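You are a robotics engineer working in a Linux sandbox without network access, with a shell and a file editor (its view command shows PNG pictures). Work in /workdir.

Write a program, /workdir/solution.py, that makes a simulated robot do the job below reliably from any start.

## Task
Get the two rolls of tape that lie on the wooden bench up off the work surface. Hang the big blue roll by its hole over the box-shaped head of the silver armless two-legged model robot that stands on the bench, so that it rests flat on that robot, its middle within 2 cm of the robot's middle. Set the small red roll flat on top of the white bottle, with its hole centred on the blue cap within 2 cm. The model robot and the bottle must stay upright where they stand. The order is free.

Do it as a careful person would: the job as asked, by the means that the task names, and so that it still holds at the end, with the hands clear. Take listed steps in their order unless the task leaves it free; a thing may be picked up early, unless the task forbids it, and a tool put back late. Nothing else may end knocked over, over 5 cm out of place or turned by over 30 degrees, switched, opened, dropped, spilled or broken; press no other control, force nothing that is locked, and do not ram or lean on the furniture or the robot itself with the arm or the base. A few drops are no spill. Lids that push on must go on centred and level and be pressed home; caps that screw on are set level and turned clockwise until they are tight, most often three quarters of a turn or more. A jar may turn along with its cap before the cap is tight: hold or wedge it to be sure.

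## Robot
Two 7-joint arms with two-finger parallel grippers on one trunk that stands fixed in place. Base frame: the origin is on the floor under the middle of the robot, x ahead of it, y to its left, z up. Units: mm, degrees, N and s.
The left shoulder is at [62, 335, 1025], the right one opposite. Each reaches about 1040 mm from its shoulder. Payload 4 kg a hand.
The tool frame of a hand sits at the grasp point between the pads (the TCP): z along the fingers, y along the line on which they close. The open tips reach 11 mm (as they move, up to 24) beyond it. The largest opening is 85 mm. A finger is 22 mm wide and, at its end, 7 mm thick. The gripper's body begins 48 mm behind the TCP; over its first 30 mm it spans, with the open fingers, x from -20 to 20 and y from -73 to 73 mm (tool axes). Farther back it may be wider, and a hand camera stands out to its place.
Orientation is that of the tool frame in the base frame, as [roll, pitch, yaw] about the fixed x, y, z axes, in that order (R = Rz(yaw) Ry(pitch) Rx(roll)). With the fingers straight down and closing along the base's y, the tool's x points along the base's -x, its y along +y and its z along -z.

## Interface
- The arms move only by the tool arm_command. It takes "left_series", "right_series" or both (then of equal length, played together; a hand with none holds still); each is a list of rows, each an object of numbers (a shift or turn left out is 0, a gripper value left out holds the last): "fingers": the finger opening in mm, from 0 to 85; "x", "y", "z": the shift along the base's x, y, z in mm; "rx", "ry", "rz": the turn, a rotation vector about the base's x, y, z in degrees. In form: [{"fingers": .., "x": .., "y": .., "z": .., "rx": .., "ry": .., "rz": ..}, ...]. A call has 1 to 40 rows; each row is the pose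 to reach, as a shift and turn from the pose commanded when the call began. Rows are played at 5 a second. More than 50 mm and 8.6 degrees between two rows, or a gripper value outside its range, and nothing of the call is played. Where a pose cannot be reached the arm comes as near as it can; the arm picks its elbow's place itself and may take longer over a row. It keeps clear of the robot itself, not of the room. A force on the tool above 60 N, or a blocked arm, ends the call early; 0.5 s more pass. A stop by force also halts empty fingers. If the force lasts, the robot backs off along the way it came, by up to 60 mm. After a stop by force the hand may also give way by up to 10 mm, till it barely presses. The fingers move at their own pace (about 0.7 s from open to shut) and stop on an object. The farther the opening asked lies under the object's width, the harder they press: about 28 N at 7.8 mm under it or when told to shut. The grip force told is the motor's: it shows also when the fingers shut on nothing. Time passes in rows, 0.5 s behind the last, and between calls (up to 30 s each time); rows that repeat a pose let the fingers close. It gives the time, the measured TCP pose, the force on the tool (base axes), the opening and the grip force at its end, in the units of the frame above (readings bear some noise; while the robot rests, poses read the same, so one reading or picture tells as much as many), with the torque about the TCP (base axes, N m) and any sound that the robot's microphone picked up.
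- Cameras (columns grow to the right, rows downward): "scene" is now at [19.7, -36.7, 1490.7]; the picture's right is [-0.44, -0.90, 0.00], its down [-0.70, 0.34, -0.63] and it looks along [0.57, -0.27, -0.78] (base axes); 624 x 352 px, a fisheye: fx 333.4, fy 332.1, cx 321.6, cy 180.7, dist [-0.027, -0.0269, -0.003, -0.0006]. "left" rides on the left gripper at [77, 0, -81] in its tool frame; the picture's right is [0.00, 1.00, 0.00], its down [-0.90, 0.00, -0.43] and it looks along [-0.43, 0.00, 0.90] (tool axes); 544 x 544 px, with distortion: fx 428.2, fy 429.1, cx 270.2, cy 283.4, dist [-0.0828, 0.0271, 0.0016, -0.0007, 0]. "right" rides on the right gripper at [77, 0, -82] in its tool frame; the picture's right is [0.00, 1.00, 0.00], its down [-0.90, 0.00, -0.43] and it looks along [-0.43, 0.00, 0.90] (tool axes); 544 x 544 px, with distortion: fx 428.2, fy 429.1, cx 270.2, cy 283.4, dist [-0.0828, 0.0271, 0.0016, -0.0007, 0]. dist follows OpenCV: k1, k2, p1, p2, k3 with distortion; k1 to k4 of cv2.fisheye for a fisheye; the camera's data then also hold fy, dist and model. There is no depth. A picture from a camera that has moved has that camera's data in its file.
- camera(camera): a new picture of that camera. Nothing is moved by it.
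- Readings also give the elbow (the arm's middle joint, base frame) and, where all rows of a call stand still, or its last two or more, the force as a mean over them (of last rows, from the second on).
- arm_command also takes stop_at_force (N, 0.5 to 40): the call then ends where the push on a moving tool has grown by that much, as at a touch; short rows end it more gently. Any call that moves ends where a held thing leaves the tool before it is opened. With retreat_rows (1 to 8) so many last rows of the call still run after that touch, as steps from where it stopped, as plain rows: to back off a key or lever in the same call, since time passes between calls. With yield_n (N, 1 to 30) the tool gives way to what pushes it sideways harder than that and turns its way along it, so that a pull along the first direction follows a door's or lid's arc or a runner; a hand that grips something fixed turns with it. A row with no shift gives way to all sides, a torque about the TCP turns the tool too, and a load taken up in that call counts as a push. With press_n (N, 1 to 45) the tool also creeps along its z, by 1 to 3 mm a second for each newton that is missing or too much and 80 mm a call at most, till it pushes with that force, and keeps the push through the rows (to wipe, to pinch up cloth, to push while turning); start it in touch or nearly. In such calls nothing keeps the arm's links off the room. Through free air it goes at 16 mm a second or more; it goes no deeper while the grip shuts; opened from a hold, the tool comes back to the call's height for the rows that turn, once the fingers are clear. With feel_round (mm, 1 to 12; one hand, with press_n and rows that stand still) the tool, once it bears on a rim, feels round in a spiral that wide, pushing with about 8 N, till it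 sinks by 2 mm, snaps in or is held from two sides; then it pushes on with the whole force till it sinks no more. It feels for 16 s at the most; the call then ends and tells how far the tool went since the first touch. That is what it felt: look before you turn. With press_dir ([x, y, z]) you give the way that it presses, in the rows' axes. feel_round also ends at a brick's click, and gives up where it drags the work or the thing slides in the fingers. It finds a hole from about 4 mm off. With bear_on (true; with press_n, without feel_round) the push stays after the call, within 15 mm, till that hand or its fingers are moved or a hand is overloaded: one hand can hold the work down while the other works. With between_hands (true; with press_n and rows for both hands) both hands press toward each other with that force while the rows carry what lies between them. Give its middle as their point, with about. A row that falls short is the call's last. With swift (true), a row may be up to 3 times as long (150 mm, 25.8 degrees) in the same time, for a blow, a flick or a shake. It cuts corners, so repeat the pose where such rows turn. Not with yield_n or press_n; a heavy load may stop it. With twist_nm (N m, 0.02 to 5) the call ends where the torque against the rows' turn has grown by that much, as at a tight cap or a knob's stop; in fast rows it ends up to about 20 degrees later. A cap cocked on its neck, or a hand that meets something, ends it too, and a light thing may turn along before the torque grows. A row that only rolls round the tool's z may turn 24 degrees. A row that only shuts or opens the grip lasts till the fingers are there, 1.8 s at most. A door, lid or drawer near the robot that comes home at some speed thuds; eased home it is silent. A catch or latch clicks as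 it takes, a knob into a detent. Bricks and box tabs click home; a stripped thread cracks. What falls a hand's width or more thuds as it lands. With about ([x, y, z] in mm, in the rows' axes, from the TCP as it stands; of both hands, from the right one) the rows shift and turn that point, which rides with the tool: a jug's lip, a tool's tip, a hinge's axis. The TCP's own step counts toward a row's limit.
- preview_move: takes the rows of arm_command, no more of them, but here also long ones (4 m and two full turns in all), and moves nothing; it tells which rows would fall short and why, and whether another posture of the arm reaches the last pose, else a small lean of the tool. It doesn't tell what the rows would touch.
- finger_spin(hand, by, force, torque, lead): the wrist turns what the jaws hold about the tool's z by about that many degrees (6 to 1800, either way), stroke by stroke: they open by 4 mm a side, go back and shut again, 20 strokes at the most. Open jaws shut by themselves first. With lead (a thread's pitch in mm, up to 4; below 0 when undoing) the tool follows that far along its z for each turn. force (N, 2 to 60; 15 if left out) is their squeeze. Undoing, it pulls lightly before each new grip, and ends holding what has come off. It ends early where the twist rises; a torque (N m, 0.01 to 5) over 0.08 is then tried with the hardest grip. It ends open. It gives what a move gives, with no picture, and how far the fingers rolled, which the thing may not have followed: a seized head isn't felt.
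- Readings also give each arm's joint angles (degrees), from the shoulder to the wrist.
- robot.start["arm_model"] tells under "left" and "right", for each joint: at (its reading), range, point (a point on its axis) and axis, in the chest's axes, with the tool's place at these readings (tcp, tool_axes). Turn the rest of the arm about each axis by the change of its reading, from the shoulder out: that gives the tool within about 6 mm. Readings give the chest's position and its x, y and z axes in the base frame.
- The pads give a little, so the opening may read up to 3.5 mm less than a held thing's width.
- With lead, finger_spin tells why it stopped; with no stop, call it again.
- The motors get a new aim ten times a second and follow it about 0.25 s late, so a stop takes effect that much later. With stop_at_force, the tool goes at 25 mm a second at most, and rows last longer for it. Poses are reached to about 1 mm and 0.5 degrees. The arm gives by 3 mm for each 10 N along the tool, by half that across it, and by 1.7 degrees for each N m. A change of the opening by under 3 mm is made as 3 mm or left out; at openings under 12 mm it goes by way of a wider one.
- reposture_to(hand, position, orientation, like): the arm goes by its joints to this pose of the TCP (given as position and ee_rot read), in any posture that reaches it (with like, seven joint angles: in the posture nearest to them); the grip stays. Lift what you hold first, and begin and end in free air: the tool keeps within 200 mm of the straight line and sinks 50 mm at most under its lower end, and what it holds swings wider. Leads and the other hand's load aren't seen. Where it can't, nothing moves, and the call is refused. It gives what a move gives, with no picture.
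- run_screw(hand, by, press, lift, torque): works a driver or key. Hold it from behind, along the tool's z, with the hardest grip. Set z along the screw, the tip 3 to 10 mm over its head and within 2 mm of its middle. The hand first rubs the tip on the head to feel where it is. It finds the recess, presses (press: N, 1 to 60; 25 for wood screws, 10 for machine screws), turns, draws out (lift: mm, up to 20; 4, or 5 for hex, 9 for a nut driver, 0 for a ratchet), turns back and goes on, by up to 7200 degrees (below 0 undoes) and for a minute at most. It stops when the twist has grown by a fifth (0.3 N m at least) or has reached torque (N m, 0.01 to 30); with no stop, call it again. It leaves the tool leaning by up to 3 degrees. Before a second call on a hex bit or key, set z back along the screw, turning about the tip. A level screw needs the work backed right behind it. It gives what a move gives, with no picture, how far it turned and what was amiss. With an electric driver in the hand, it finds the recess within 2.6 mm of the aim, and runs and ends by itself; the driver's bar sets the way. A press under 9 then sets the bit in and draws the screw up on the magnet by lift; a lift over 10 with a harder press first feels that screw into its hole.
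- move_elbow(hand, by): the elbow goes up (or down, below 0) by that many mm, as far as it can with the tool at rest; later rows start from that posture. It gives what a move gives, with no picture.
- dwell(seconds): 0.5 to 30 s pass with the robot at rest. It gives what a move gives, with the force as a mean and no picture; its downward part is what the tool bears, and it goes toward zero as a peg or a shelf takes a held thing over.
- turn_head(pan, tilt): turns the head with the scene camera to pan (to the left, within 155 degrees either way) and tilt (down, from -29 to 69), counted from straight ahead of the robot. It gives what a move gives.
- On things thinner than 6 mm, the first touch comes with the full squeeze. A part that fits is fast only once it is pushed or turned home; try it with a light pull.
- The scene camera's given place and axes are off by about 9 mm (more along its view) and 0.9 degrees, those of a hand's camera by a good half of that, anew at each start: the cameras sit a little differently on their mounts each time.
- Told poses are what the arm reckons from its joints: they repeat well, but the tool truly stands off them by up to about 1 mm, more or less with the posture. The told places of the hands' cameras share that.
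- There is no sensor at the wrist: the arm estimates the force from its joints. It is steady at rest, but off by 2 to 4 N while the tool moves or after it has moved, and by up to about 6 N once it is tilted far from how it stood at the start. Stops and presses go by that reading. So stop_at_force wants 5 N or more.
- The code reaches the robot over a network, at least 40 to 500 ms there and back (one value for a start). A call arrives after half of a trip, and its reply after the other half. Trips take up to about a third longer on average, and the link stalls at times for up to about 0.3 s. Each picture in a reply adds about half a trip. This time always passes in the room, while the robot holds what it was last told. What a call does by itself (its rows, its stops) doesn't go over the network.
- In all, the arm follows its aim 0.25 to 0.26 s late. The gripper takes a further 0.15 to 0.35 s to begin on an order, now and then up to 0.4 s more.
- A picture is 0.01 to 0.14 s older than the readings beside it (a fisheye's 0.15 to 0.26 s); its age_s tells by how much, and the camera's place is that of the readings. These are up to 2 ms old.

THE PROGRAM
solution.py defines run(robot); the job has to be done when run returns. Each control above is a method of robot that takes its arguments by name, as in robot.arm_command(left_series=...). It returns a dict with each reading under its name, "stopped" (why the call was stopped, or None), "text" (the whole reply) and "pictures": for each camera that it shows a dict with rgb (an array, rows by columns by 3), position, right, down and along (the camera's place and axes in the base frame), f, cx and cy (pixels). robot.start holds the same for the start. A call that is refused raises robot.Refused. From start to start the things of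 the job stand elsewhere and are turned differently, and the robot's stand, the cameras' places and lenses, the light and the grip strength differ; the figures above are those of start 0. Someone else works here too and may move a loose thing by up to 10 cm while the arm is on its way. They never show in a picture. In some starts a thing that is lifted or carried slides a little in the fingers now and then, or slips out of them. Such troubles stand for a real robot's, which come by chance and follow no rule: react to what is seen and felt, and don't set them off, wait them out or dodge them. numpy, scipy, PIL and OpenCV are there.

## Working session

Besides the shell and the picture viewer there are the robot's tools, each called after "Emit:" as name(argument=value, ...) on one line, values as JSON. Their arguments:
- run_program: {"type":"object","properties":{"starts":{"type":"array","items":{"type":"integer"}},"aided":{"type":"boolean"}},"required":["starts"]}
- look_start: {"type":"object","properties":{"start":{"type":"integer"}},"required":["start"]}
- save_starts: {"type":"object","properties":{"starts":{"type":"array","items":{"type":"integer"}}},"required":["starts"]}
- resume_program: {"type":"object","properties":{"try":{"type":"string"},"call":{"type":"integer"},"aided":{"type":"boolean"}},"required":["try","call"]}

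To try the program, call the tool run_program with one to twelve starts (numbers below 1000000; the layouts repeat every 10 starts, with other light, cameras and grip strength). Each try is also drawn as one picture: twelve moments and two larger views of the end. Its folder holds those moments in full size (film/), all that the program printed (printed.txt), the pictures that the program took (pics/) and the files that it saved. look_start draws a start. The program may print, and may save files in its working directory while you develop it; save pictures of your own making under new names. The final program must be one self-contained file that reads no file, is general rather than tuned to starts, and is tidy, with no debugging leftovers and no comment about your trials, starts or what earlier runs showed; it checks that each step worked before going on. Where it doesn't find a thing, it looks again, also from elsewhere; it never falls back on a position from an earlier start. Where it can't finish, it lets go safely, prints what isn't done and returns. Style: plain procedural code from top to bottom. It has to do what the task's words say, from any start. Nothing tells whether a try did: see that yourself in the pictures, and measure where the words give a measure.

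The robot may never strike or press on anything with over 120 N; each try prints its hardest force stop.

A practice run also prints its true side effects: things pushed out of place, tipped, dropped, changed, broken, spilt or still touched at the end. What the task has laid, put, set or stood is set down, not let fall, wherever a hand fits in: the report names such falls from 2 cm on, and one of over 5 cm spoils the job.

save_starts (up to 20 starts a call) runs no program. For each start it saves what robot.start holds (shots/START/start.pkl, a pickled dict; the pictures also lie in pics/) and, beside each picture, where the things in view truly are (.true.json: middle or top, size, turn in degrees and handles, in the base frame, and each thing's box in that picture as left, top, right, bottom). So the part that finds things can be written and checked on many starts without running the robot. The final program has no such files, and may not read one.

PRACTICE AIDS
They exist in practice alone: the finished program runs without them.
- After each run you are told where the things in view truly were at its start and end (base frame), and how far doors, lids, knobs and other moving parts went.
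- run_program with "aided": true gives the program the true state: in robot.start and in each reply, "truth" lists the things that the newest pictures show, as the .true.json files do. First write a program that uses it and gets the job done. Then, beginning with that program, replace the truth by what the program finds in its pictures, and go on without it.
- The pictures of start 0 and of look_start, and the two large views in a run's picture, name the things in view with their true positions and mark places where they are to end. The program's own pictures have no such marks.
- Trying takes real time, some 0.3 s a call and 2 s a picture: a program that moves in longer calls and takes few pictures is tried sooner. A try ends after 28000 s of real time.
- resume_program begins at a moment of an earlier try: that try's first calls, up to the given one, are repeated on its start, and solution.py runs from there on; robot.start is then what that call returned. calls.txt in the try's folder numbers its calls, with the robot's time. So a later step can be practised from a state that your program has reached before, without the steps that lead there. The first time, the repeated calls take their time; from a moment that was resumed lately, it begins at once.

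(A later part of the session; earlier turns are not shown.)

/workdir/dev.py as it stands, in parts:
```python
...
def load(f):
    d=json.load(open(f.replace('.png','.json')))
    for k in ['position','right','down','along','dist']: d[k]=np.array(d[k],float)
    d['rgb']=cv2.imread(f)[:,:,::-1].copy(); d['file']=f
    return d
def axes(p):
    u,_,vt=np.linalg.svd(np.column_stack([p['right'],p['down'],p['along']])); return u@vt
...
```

View /workdir/v/a.png

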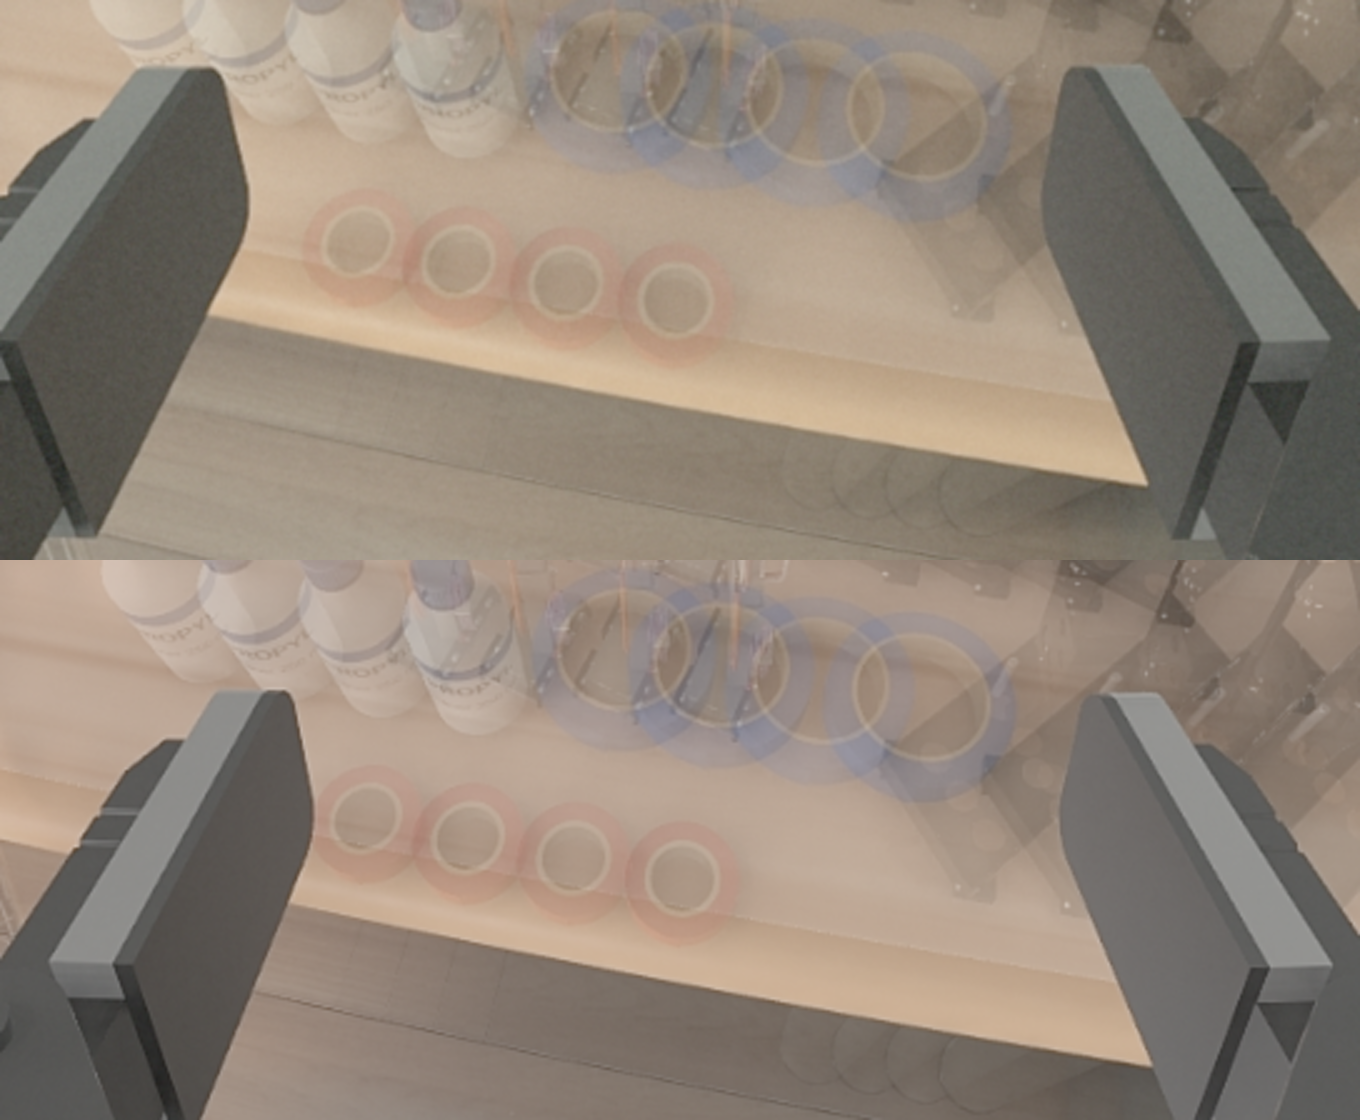

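```bash
mkdir -p /workdir/src; cd /workdir; cat > src/a_head.py <<'E'
"""Hang the blue roll over the model robot's head and set the red roll on the bottle.

The right arm does the work with its fingers tilted forward and its camera on top,
so that the camera looks straight down on what the fingers hold.

Units are mm and degrees. A pose is a pair (position, rotation matrix).
"""
import itertools

import cv2
import numpy as np
from scipy.ndimage import uniform_filter1d
from scipy.optimize import least_squares
from scipy.spatial import cKDTree
from scipy.spatial.transform import Rotation

UP = np.array([0.0, 0.0, 1.0])
LEVEL = np.eye(3)

# The rolls: radii of the tape, of the card core and of the hole. Their origin is their middle.
BLUE = {'name': 'blue', 'outer': 56.0, 'core': 41.0, 'hole': 38.0, 'height': 25.0}
RED = {'name': 'red', 'outer': 31.0, 'core': 20.5, 'hole': 17.3, 'height': 19.0}

# The bottle. Its origin is the middle of the cap's top.
BOTTLE_HEIGHT = 151.0
BOTTLE_RADIUS = 28.0
CAP_RADIUS = 14.8
CAP_HEIGHT = 19.0
SHOULDER_DEPTH = 29.5       # where the bottle grows wider than the red roll's hole

# The model robot. Its origin is the middle of its shoulder plate's top, with x to its front.
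MODEL_HEIGHT = 350.0
PLATE = np.array([[30.2, -66], [30.2, 66], [-30.2, 66], [-30.2, -66]])
PLATE_THICKNESS = 3.0
HEAD_PROFILE = np.array([[-18, 7], [20, 12], [22, 30], [12.2, 37.7], [-18, 35]])
HEAD_HALF_WIDTH = 19.0
HEAD_HEIGHT = 38.0

# The arm and the hand.
SHOULDER = np.array([62.0, -335.0, 1025.0])
UPPER_ARM, FOREARM, WRIST_TO_TCP = 421.0, 314.0, 310.0
FULL_OPENING = 85.0
FINGER_HALF_WIDTH = 11.0
FINGER_THICKNESS = 13.5


class Trouble(Exception):
    """A step did not go as planned."""


# ---------------------------------------------------------------- geometry

def turn(vector):
    return Rotation.from_rotvec(vector, degrees=True).as_matrix()


def turn_between(start, end):
    return Rotation.from_matrix(end @ start.T).as_rotvec(degrees=True)


def heading(azimuth):
    return turn(azimuth * UP)[:, 0]


def bearing(point):
    """The azimuth of a point as seen from the shoulder."""
    return np.degrees(np.arctan2(point[1] - SHOULDER[1], point[0] - SHOULDER[0]))


def lean(rotation):
    return np.degrees(np.arccos(np.clip(rotation[2, 2], -1, 1)))


def tool_axes(azimuth, tilt):
    """Fingers tilted from straight down toward an azimuth, closing level, camera on top."""
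    return turn(azimuth * UP) @ turn([0, -tilt, 0]) @ np.diag([1.0, -1.0, -1.0])


def apply(pose, points):
    return np.asarray(points) @ pose[1].T + pose[0]


def compose(outer, inner):
    return apply(outer, inner[0]), outer[1] @ inner[1]


def invert(pose):
    return -pose[0] @ pose[1], pose[1].T


def shifted(pose, shift):
    return pose[0] + shift, pose[1]


def distance(a, b):
    return float(np.linalg.norm(np.subtract(a, b)))


def circle(radius, z, count=72):
    angles = np.linspace(0, 2 * np.pi, count, endpoint=False)
    return np.column_stack([radius * np.cos(angles), radius * np.sin(angles), np.zeros(count) + z])


def segment(start, end, step=2.5):
    count = max(3, int(distance(start, end) / step))
    return np.linspace(start, end, count + 2)[1:-1]


def tip_reach(opening):
    """How far the finger tips stand beyond the TCP."""
    return 24 - 13 * (min(opening, FULL_OPENING) / FULL_OPENING) ** 2.3

E
cat > src/b_see.py <<'E'

# ---------------------------------------------------------------- pictures

def project(picture, points):
    local = apply(invert(picture['pose']), points)
    depth = np.maximum(local[..., 2], 1e-3)
    x, y = np.clip(local[..., 0] / depth, -2, 2), np.clip(local[..., 1] / depth, -2, 2)
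    k1, k2, p1, p2, k3 = picture['dist']
    r2 = x * x + y * y
    scale = 1 + r2 * (k1 + r2 * (k2 + r2 * k3))
    u = x * scale + 2 * p1 * x * y + p2 * (r2 + 2 * x * x)
    v = y * scale + 2 * p2 * x * y + p1 * (r2 + 2 * y * y)
    return np.stack([u * picture['f'] + picture['cx'], v * picture['fy'] + picture['cy']], -1)


def sample(image, pixels):
    return cv2.remap(image, pixels.astype(np.float32), None, cv2.INTER_LINEAR)


def colour_maps(rgb):
    """Log colour, darkness, blueness and redness. Their steps hardly depend on the light."""
    rgb = cv2.GaussianBlur(rgb.astype(np.float32), (0, 0), 0.8) + 6
    red, green, blue = rgb.transpose(2, 0, 1)
    return {'any': np.log(rgb), 'dark': -np.log(rgb.mean(axis=2)),
            'blue': 2 * (blue - red) / (blue + red), 'red': 2 * (red - green) / (red + green)}


def mask_hand(picture, roll=None, roll_pose=None):
    """Mark the pixels that the fingers, and a roll between them, leave free."""
    free = np.ones(picture['rgb'].shape[:2], np.uint8)

    def paint(points, value):
        hull = cv2.convexHull(np.int32(np.round(project(picture, points))))
        return cv2.fillConvexPoly(np.full_like(free, 1 - value), hull, value)

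    inner, tip = picture['opening'] / 2, tip_reach(picture['opening'])
    pad = [(11, inner, tip), (11, inner + 7, tip), (8, inner + 14, tip - 7),
           (14, inner, tip - 38), (14, inner + 16, tip - 38)]
    links = [(14, inner, tip - 37), (14, inner + 33, tip - 42), (20, 8, -55), (20, 70, -55)]
    for piece, side in itertools.product((pad, links), (-1, 1)):
        corners = [(sign * x, side * y, z) for x, y, z in piece for sign in (-1, 1)]
        free &= paint(apply(picture['hand'], corners), 0)
    if roll is not None:
        faces = (-roll['height'] / 2, roll['height'] / 2)
        lower, upper = (paint(apply(roll_pose, circle(roll['hole'], z)), 1) for z in faces)
        rims = np.vstack([circle(roll['outer'], z) for z in faces])
        free &= paint(apply(roll_pose, rims), 0) | (lower & upper)
    free = cv2.erode(free, np.ones((7, 7), np.uint8), borderValue=0)
    return dict(picture, free=free.astype(np.float32))


# ---------------------------------------------------------------- outlines
# An outline lists the edges of a thing as seen from an eye point, in the thing's own axes.
# An edge is (points, map). The map is higher on the left of the edge, going along the points.

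def cylinder_rim(radius, top, bottom, eye):
    """The top rim where the wall is turned away from the eye, else the bottom rim."""
    rim = circle(radius, top)
    rim[rim[:, :2] @ eye[:2] > radius ** 2, 2] = bottom
    return rim


def roll_outline(roll, eye):
    top = roll['height'] / 2
    return [(cylinder_rim(roll['outer'], top, -top, eye), roll['name']),
            (circle(roll['core'], top)[::-1], roll['name']),
            (cylinder_rim(roll['hole'], -top, top, eye), 'any')]


def cap_outline(eye):
    return [(cylinder_rim(CAP_RADIUS, 0, -CAP_HEIGHT, eye), 'blue')]


def model_outline(eye):
    edges = []
    for start, end in zip(PLATE, np.roll(PLATE, -1, axis=0)):
        middle = (start + end) / 2
        z = -PLATE_THICKNESS if middle @ (eye[:2] - middle) > 0 else 0
        edges.append(segment(np.r_[start, z], np.r_[end, z]))
    following = np.roll(HEAD_PROFILE, -1, axis=0)
    outward = (following - HEAD_PROFILE) @ [[0, -1], [1, 0]]
    facing = np.sum(outward * (eye[[0, 2]] - HEAD_PROFILE), axis=1) > 0
    for k, ((x, z), (next_x, next_z)) in enumerate(zip(HEAD_PROFILE, following)):
        if facing[k] or facing[k - 1]:
            edges.append(segment([x, -HEAD_HALF_WIDTH, z], [x, HEAD_HALF_WIDTH, z]))
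        for y in (-HEAD_HALF_WIDTH, HEAD_HALF_WIDTH):
            if facing[k] or y * (eye[1] - y) > 0:
                edges.append(segment([x, y, z], [next_x, y, next_z]))
    return [(edge, 'any') for edge in edges]


def finger_outline(eye):
    """The pads of the fully open hand, in the tool's axes."""
    y, tip, x = FULL_OPENING / 2, tip_reach(FULL_OPENING), FINGER_HALF_WIDTH
    lines = [([-x, y, -16], [-x, y, tip - 6]), ([5 - x, y, tip], [x - 5, y, tip]),
             ([x - 1, y + 1, tip - 1], [x - 1, y + 6, tip - 1]), ([x, y + 7, tip - 4], [x, y + 7, tip - 10])]
    right = [segment(start, end, 0.7) for start, end in lines]
    left = [line[::-1] * [1, -1, 1] for line in right]
    return [(line, 'dark') for line in right + left]


# ---------------------------------------------------------------- fitting

def find_edges(picture, points, channel, reach):
    """Search across a projected edge, `reach` pixels each way, for the steepest step.

    Gives the pixels found, the edge's normals, which points are in view and which show a step.
    """
    pixels = project(picture, points)
    along = np.gradient(pixels, axis=0)
    normals = along @ [[0, -1], [1, 0]] / (np.linalg.norm(along, axis=1, keepdims=True) + 1e-9)
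    offsets = np.arange(-reach - 1.0, reach + 1.1, 0.5)
    strips = pixels[:, None] + offsets[:, None] * normals[:, None]
    profiles = uniform_filter1d(sample(picture['maps'][channel], strips), 3, axis=0)
    steps = profiles[:, 4:] - profiles[:, :-4]
    if channel == 'any':
        steps = np.sqrt(np.mean(steps ** 2, axis=2))
    offsets = offsets[2:-2]
    best = np.argmax((steps * np.exp(-0.5 * (offsets / reach) ** 2))[:, 1:-1], axis=1) + 1
    before, peak, after = (steps[np.arange(len(best)), best + k] for k in (-1, 0, 1))
    fine = np.clip((after - before) / np.maximum(2 * (2 * peak - before - after), 1e-6), -1, 1)
    found = pixels + (offsets[best] + 0.5 * fine)[:, None] * normals
    in_view = sample(picture['free'], np.stack([pixels, found], 1)).min(axis=1) > 0.99
    return found, normals, in_view, in_view & (peak > 0.04) & (peak >= np.maximum(before, after))


def fit_pose(pictures, outline, guess, spread, reaches=(12, 6, 3, 3)):
    """Move a thing's pose until its outline lies on the edges in the pictures.

    `spread` tells how far the guess may be off: three shifts and three turns, in its own axes.
    Gives the pose, the share of the edge points in view that match, and how many they are.
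    """
    def moved(change):
        return compose(guess, (change[:3], turn(change[3:])))

    def misses(change):
        pose = moved(change)
        return np.concatenate([np.sum((project(picture, apply(pose, points)) - found) * normals, axis=1)
                               for picture, points, found, normals in matches])

    def residuals(change, tolerance):
        miss = misses(change) / tolerance
        return np.r_[np.sign(miss) * np.sqrt(np.log1p(miss ** 2)), change / spread]

    change = np.zeros(6)
    for reach in reaches:
        pose, matches, in_view = moved(change), [], 0
        for picture in pictures:
            parts = []
            for points, channel in outline(apply(invert(pose), picture['pose'][0])):
                found, normals, shown, good = find_edges(picture, apply(pose, points), channel, reach)
                parts.append((points[good], found[good], normals[good]))
                in_view += shown.sum()
            matches.append((picture, *map(np.vstack, zip(*parts))))
        if len(misses(change)) < 12:
            return guess, 0.0, 0
        change = least_squares(residuals, change, x_scale=spread, args=(reach / 4,), max_nfev=25).x
    matched = int(np.sum(np.abs(misses(change)) < 1.2))
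    return moved(change), matched / in_view, matched

E
cat > t1.py <<'E'
import sys,pickle,time
exec(open('src/a_head.py').read()+open('src/b_see.py').read())
np.set_printoptions(suppress=True,linewidth=200,precision=2)
def mk(l,mount=(np.zeros(3),np.eye(3))):
    tag,p,T,r=l
    q=dict(p);u,_,vt=np.linalg.svd(np.column_stack([p['right'],p['down'],p['along']]))
    q['pose']=compose((p['position'],u@vt),mount);q['maps']=colour_maps(p['rgb']);q['opening']=r['right_opening']
    q['hand']=(np.array(r['right_position']),Rotation.from_euler('xyz',r['right_ee_rot'],degrees=True).as_matrix())
    q['tag']=tag;q['T']={t['name']:t for t in T or []}
    return mask_hand(q)
def draw(p,items,box=None,s=2):
    im=cv2.resize((255*(p['rgb']/255.)**.7*(.6+.4*p['free'][...,None])).astype(np.uint8)[:,:,::-1],None,fx=s,fy=s,interpolation=cv2.INTER_CUBIC)
    for outline,pose in items:
        for pts,ch in outline(apply(invert(pose),p['pose'][0])):
            for u in project(p,apply(pose,pts)): cv2.circle(im,tuple(np.int32(((u+.5)*s-.5)*16)),14,(0,255,0),-1,cv2.LINE_AA,4)
    return im
def calib(P):
    m=dict(P[0]);m['rgb']=np.mean([p['rgb'] for p in P],0);m['maps']=colour_maps(m['rgb']);m['free']=np.ones_like(m['free'])
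    pose,share,n=fit_pose([m],finger_outline,m['hand'],np.array([5,5,5,.3,.3,.3]),(40,25,12,6,3,3))
    mount=compose(invert(m['pose']),compose(m['hand'],compose(invert(pose),m['pose'])))
    return mount,share,n,m,pose
if __name__=='__main__':
    ims=[]
    for run in ['006_start0','007_start10','007_start8']:
        L=pickle.load(open(f'runs/{run}/log.pkl','rb'))
        t=time.time();mount,share,n,m,pose=calib([mk(l) for l in L[:4]]);print(run,mount[0],turn_between(np.eye(3),mount[1]),share,n,time.time()-t)
        ims.append(draw(m,[(finger_outline,pose)],s=3)[990:1560])
        for l in L:
            p=mk(l,mount)
            for roll,name in [(RED,'insulating tape'),(BLUE,'masking tape')]:
                if name in p['T'] and p['tag'].startswith(roll['name']):
                    c=np.array(p['T'][name]['centre']);c[2]+=.5*(c[2]<735)
                    pose,share,n=fit_pose([p],lambda e:roll_outline(roll,e),(c+[2,-2,2],LEVEL),np.array([5,5,5,5,5,.01]))
                    print('  ',p['tag'],pose[0]-c,turn_between(LEVEL,pose[1]),round(share,2),n)
    cv2.imwrite('v/a.png',np.vstack(ims[:2]))
E
python3 t1.py
```

```text
006_start0 [ -2.47   5.34 -12.95] [-0.02  0.1   0.74] 0.1532258064516129 19 1.0342035293579102
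   red far [-6.95  1.91 18.31] [ 6.36 -8.3   0.  ] 0.82 178
   red near [ 1.13 -0.58 -2.81] [1.27 1.1  0.  ] 0.14 31
   red at [ 1.01 -2.04  1.13] [-2.11 -0.01 -0.  ] 0.16 34
   red gripped [ 1.25 -2.26  4.06] [ 1.71  0.42 -0.  ] 0.19 36
   red held [ 1.63 -2.59 -1.34] [ 3.04 -1.26  0.  ] 0.14 28
   blue far [-7.53  3.25 19.49] [ 0.02  0.63 -0.  ] 0.89 169
   blue near [ 1.85 -0.96 -4.99] [1.23 2.69 0.  ] 0.15 21
   blue at [1.34 0.55 2.44] [2.96 0.09 0.  ] 0.15 19
   blue gripped [ 1.37 -1.4   3.36] [ 1.19  1.16 -0.  ] 0.21 24
   blue held [ 0.39 -0.95  3.75] [-1.88 -1.15 -0.  ] 0.13 14
   blue high [ 2. -2.  2.] [0. 0. 0.] 0.0 0
007_start10 [9.55 4.61 3.05] [-0.    0.01 -0.04] 0.3387096774193548 42 0.523871898651123
   blue far [-2.2  -9.55 -4.57] [ 7.39 -4.29 -0.  ] 0.56 87
   blue near [ 3.65 -3.1   1.46] [3.87 0.06 0.  ] 0.12 17
   blue at [ 0.78 -4.42  0.83] [ 6.96 -3.95  0.  ] 0.14 16
   blue gripped [ 2.32 -2.82  2.04] [ 5.11 -5.08  0.  ] 0.26 25
   blue held [ 1.7  -2.47 -0.3 ] [ 5.95 -1.31 -0.  ] 0.18 17
   blue high [ 1.35 -3.31  1.74] [ 3.95 -2.63  0.  ] 0.23 22
007_start8 [7.91 9.24 9.08] [ 0.03 -0.02 -0.06] 0.23387096774193547 29 0.7147624492645264
   blue far [ -0.95  -7.41 -11.67] [ 6.82 -4.65 -0.  ] 0.52 86
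   blue near [-0.64 -2.81  4.56] [0.26 2.61 0.  ] 0.23 14
   blue at [ 0.7  -5.54  5.28] [ 0.8  -3.06  0.  ] 0.27 13
   blue gripped [ 2. -2.  2.] [0. 0. 0.] 0.0 0
   blue held [ 2. -2.  2.] [0. 0. 0.] 0.0 0
   blue high [ 2. -2.  2.] [0. 0. 0.] 0.0 0
```

View /workdir/v/a.png

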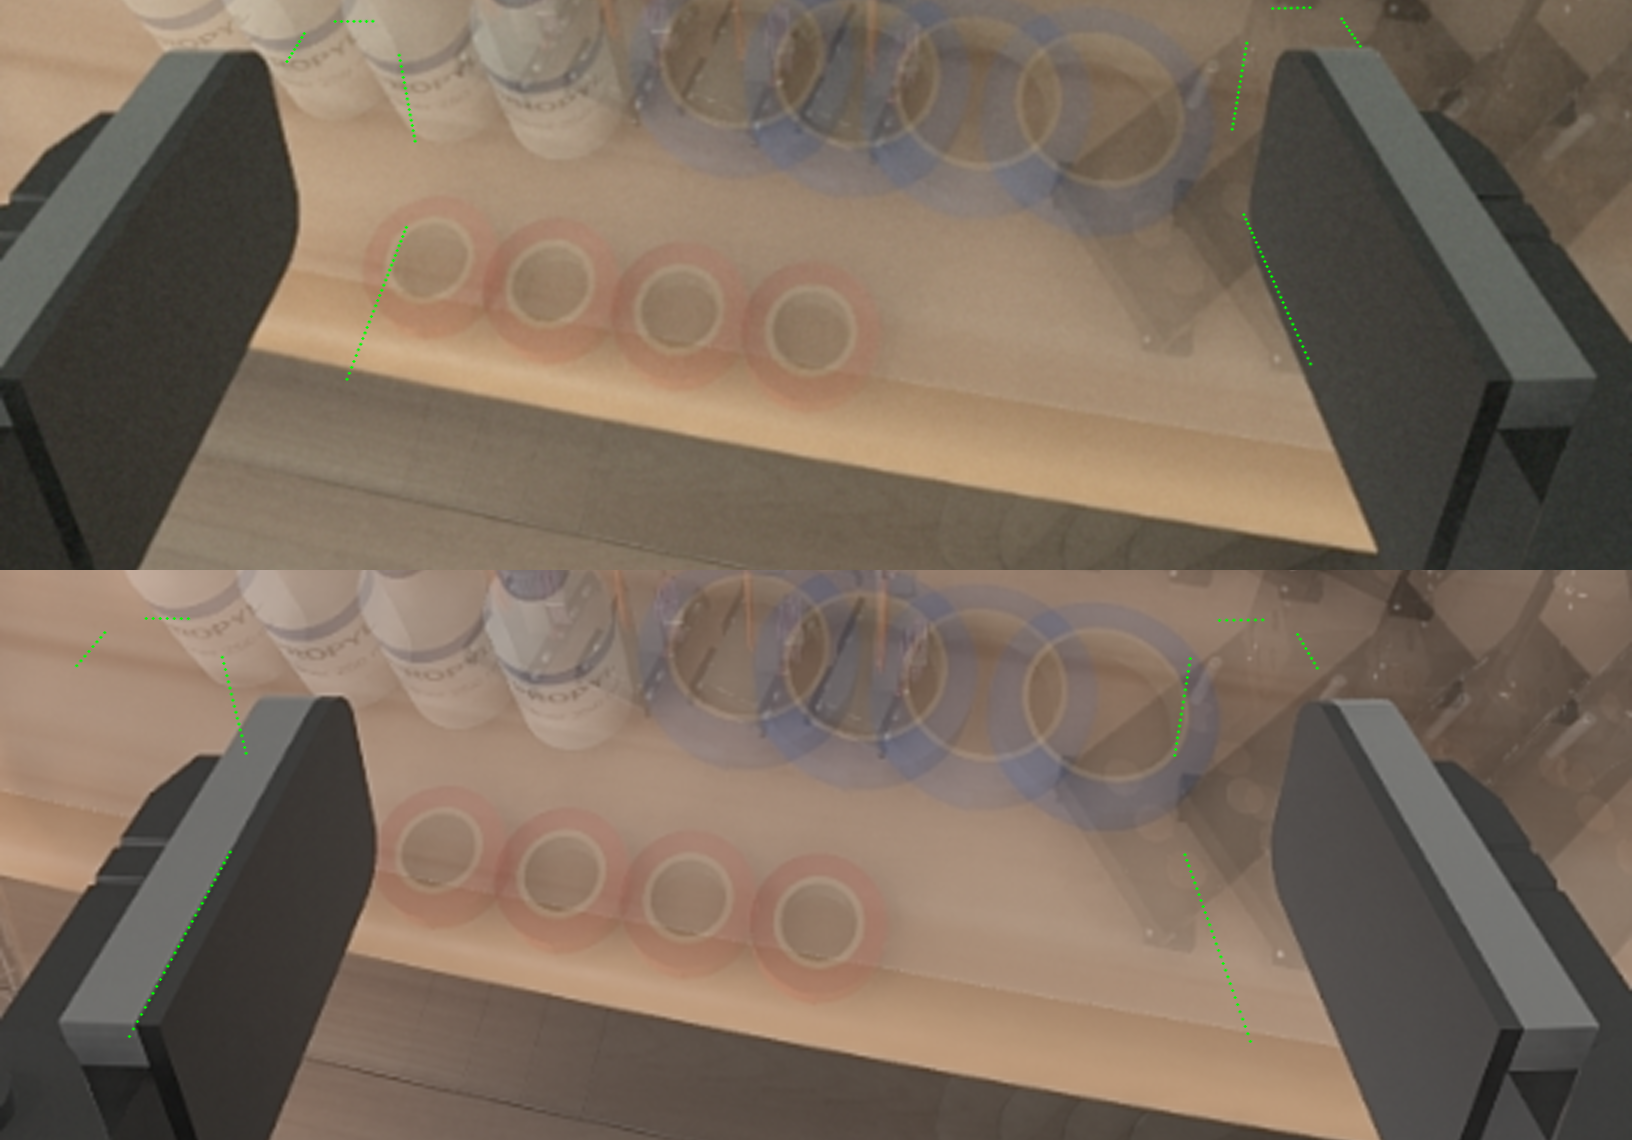

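```bash
cd /workdir && ls && ls runs src && cat src/a_head.py && cat src/b_see.py
```

```text
dev.py
lib0.py
lib1.py
montage.py
pics
runs
sheet.py
shots
solution.py
src
start0
stereo_t.py
t1.py
v
runs:
002_start7
003_start0
004_start0
005_start11
006_start0
007_start0
007_start10
007_start8

src:
a_head.py
b_see.py
"""Hang the blue roll over the model robot's head and set the red roll on the bottle.

The right arm does the work with its fingers tilted forward and its camera on top,
so that the camera looks straight down on what the fingers hold.

Units are mm and degrees. A pose is a pair (position, rotation matrix).
"""
import itertools

import cv2
import numpy as np
from scipy.ndimage import uniform_filter1d
from scipy.optimize import least_squares
from scipy.spatial import cKDTree
from scipy.spatial.transform import Rotation

UP = np.array([0.0, 0.0, 1.0])
LEVEL = np.eye(3)

# The rolls: radii of the tape, of the card core and of the hole. Their origin is their middle.
BLUE = {'name': 'blue', 'outer': 56.0, 'core': 41.0, 'hole': 38.0, 'height': 25.0}
RED = {'name': 'red', 'outer': 31.0, 'core': 20.5, 'hole': 17.3, 'height': 19.0}

# The bottle. Its origin is the middle of the cap's top.
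BOTTLE_HEIGHT = 151.0
BOTTLE_RADIUS = 28.0
CAP_RADIUS = 14.8
CAP_HEIGHT = 19.0
SHOULDER_DEPTH = 29.5       # where the bottle grows wider than the red roll's hole

# The model robot. Its origin is the middle of its shoulder plate's top, with x to its front.
MODEL_HEIGHT = 350.0
PLATE = np.array([[30.2, -66], [30.2, 66], [-30.2, 66], [-30.2, -66]])
PLATE_THICKNESS = 3.0
HEAD_PROFILE = np.array([[-18, 7], [20, 12], [22, 30], [12.2, 37.7], [-18, 35]])
HEAD_HALF_WIDTH = 19.0
HEAD_HEIGHT = 38.0

# The arm and the hand.
SHOULDER = np.array([62.0, -335.0, 1025.0])
UPPER_ARM, FOREARM, WRIST_TO_TCP = 421.0, 314.0, 310.0
FULL_OPENING = 85.0
FINGER_HALF_WIDTH = 11.0
FINGER_THICKNESS = 13.5


class Trouble(Exception):
    """A step did not go as planned."""


# ---------------------------------------------------------------- geometry

def turn(vector):
    return Rotation.from_rotvec(vector, degrees=True).as_matrix()


def turn_between(start, end):
    return Rotation.from_matrix(end @ start.T).as_rotvec(degrees=True)


def heading(azimuth):
    return turn(azimuth * UP)[:, 0]


def bearing(point):
    """The azimuth of a point as seen from the shoulder."""
    return np.degrees(np.arctan2(point[1] - SHOULDER[1], point[0] - SHOULDER[0]))


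def lean(rotation):
    return np.degrees(np.arccos(np.clip(rotation[2, 2], -1, 1)))


def tool_axes(azimuth, tilt):
    """Fingers tilted from straight down toward an azimuth, closing level, camera on top."""
    return turn(azimuth * UP) @ turn([0, -tilt, 0]) @ np.diag([1.0, -1.0, -1.0])


def apply(pose, points):
    return np.asarray(points) @ pose[1].T + pose[0]


def compose(outer, inner):
    return apply(outer, inner[0]), outer[1] @ inner[1]


def invert(pose):
    return -pose[0] @ pose[1], pose[1].T


def shifted(pose, shift):
    return pose[0] + shift, pose[1]


def distance(a, b):
    return float(np.linalg.norm(np.subtract(a, b)))


def circle(radius, z, count=72):
    angles = np.linspace(0, 2 * np.pi, count, endpoint=False)
    return np.column_stack([radius * np.cos(angles), radius * np.sin(angles), np.zeros(count) + z])


def segment(start, end, step=2.5):
    count = max(3, int(distance(start, end) / step))
    return np.linspace(start, end, count + 2)[1:-1]


def tip_reach(opening):
    """How far the finger tips stand beyond the TCP."""
    return 24 - 13 * (min(opening, FULL_OPENING) / FULL_OPENING) ** 2.3


# ---------------------------------------------------------------- pictures

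def project(picture, points):
    local = apply(invert(picture['pose']), points)
    depth = np.maximum(local[..., 2], 1e-3)
    x, y = np.clip(local[..., 0] / depth, -2, 2), np.clip(local[..., 1] / depth, -2, 2)
    k1, k2, p1, p2, k3 = picture['dist']
    r2 = x * x + y * y
    scale = 1 + r2 * (k1 + r2 * (k2 + r2 * k3))
    u = x * scale + 2 * p1 * x * y + p2 * (r2 + 2 * x * x)
    v = y * scale + 2 * p2 * x * y + p1 * (r2 + 2 * y * y)
    return np.stack([u * picture['f'] + picture['cx'], v * picture['fy'] + picture['cy']], -1)


def sample(image, pixels):
    return cv2.remap(image, pixels.astype(np.float32), None, cv2.INTER_LINEAR)


def colour_maps(rgb):
    """Log colour, darkness, blueness and redness. Their steps hardly depend on the light."""
    rgb = cv2.GaussianBlur(rgb.astype(np.float32), (0, 0), 0.8) + 6
    red, green, blue = rgb.transpose(2, 0, 1)
    return {'any': np.log(rgb), 'dark': -np.log(rgb.mean(axis=2)),
            'blue': 2 * (blue - red) / (blue + red), 'red': 2 * (red - green) / (red + green)}


def mask_hand(picture, roll=None, roll_pose=None):
    """Mark the pixels that the fingers, and a roll between them, leave free."""
    free = np.ones(picture['rgb'].shape[:2], np.uint8)

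    def paint(points, value):
        hull = cv2.convexHull(np.int32(np.round(project(picture, points))))
        return cv2.fillConvexPoly(np.full_like(free, 1 - value), hull, value)

    inner, tip = picture['opening'] / 2, tip_reach(picture['opening'])
    pad = [(11, inner, tip), (11, inner + 7, tip), (8, inner + 14, tip - 7),
           (14, inner, tip - 38), (14, inner + 16, tip - 38)]
    links = [(14, inner, tip - 37), (14, inner + 33, tip - 42), (20, 8, -55), (20, 70, -55)]
    for piece, side in itertools.product((pad, links), (-1, 1)):
        corners = [(sign * x, side * y, z) for x, y, z in piece for sign in (-1, 1)]
        free &= paint(apply(picture['hand'], corners), 0)
    if roll is not None:
        faces = (-roll['height'] / 2, roll['height'] / 2)
        lower, upper = (paint(apply(roll_pose, circle(roll['hole'], z)), 1) for z in faces)
        rims = np.vstack([circle(roll['outer'], z) for z in faces])
        free &= paint(apply(roll_pose, rims), 0) | (lower & upper)
    free = cv2.erode(free, np.ones((7, 7), np.uint8), borderValue=0)
    return dict(picture, free=free.astype(np.float32))


# ---------------------------------------------------------------- outlines
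# An outline lists the edges of a thing as seen from an eye point, in the thing's own axes.
# An edge is (points, map). The map is higher on the left of the edge, going along the points.

def cylinder_rim(radius, top, bottom, eye):
    """The top rim where the wall is turned away from the eye, else the bottom rim."""
    rim = circle(radius, top)
    rim[rim[:, :2] @ eye[:2] > radius ** 2, 2] = bottom
    return rim


def roll_outline(roll, eye):
    top = roll['height'] / 2
    return [(cylinder_rim(roll['outer'], top, -top, eye), roll['name']),
            (circle(roll['core'], top)[::-1], roll['name']),
            (cylinder_rim(roll['hole'], -top, top, eye), 'any')]


def cap_outline(eye):
    return [(cylinder_rim(CAP_RADIUS, 0, -CAP_HEIGHT, eye), 'blue')]


def model_outline(eye):
    edges = []
    for start, end in zip(PLATE, np.roll(PLATE, -1, axis=0)):
        middle = (start + end) / 2
        z = -PLATE_THICKNESS if middle @ (eye[:2] - middle) > 0 else 0
        edges.append(segment(np.r_[start, z], np.r_[end, z]))
    following = np.roll(HEAD_PROFILE, -1, axis=0)
    outward = (following - HEAD_PROFILE) @ [[0, -1], [1, 0]]
    facing = np.sum(outward * (eye[[0, 2]] - HEAD_PROFILE), axis=1) > 0
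    for k, ((x, z), (next_x, next_z)) in enumerate(zip(HEAD_PROFILE, following)):
        if facing[k] or facing[k - 1]:
            edges.append(segment([x, -HEAD_HALF_WIDTH, z], [x, HEAD_HALF_WIDTH, z]))
        for y in (-HEAD_HALF_WIDTH, HEAD_HALF_WIDTH):
            if facing[k] or y * (eye[1] - y) > 0:
                edges.append(segment([x, y, z], [next_x, y, next_z]))
    return [(edge, 'any') for edge in edges]


def finger_outline(eye):
    """The pads of the fully open hand, in the tool's axes."""
    y, tip, x = FULL_OPENING / 2, tip_reach(FULL_OPENING), FINGER_HALF_WIDTH
    lines = [([-x, y, -16], [-x, y, tip - 6]), ([5 - x, y, tip], [x - 5, y, tip]),
             ([x - 1, y + 1, tip - 1], [x - 1, y + 6, tip - 1]), ([x, y + 7, tip - 4], [x, y + 7, tip - 10])]
    right = [segment(start, end, 0.7) for start, end in lines]
    left = [line[::-1] * [1, -1, 1] for line in right]
    return [(line, 'dark') for line in right + left]


# ---------------------------------------------------------------- fitting

def find_edges(picture, points, channel, reach):
    """Search across a projected edge, `reach` pixels each way, for the steepest step.

    Gives the pixels found, the edge's normals, which points are in view and which show a step.
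    """
    pixels = project(picture, points)
    along = np.gradient(pixels, axis=0)
    normals = along @ [[0, -1], [1, 0]] / (np.linalg.norm(along, axis=1, keepdims=True) + 1e-9)
    offsets = np.arange(-reach - 1.0, reach + 1.1, 0.5)
    strips = pixels[:, None] + offsets[:, None] * normals[:, None]
    profiles = uniform_filter1d(sample(picture['maps'][channel], strips), 3, axis=0)
    steps = profiles[:, 4:] - profiles[:, :-4]
    if channel == 'any':
        steps = np.sqrt(np.mean(steps ** 2, axis=2))
    offsets = offsets[2:-2]
    best = np.argmax((steps * np.exp(-0.5 * (offsets / reach) ** 2))[:, 1:-1], axis=1) + 1
    before, peak, after = (steps[np.arange(len(best)), best + k] for k in (-1, 0, 1))
    fine = np.clip((after - before) / np.maximum(2 * (2 * peak - before - after), 1e-6), -1, 1)
    found = pixels + (offsets[best] + 0.5 * fine)[:, None] * normals
    in_view = sample(picture['free'], np.stack([pixels, found], 1)).min(axis=1) > 0.99
    return found, normals, in_view, in_view & (peak > 0.04) & (peak >= np.maximum(before, after))


def fit_pose(pictures, outline, guess, spread, reaches=(12, 6, 3, 3)):
    """Move a thing's pose until its outline lies on the edges in the pictures.

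    `spread` tells how far the guess may be off: three shifts and three turns, in its own axes.
    Gives the pose, the share of the edge points in view that match, and how many they are.
    """
    def moved(change):
        return compose(guess, (change[:3], turn(change[3:])))

    def misses(change):
        pose = moved(change)
        return np.concatenate([np.sum((project(picture, apply(pose, points)) - found) * normals, axis=1)
                               for picture, points, found, normals in matches])

    def residuals(change, tolerance):
        miss = misses(change) / tolerance
        return np.r_[np.sign(miss) * np.sqrt(np.log1p(miss ** 2)), change / spread]

    change = np.zeros(6)
    for reach in reaches:
        pose, matches, in_view = moved(change), [], 0
        for picture in pictures:
            parts = []
            for points, channel in outline(apply(invert(pose), picture['pose'][0])):
                found, normals, shown, good = find_edges(picture, apply(pose, points), channel, reach)
                parts.append((points[good], found[good], normals[good]))
                in_view += shown.sum()
            matches.append((picture, *map(np.vstack, zip(*parts))))
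        if len(misses(change)) < 12:
            return guess, 0.0, 0
        change = least_squares(residuals, change, x_scale=spread, args=(reach / 4,), max_nfev=25).x
    matched = int(np.sum(np.abs(misses(change)) < 1.2))
    return moved(change), matched / in_view, matched
```

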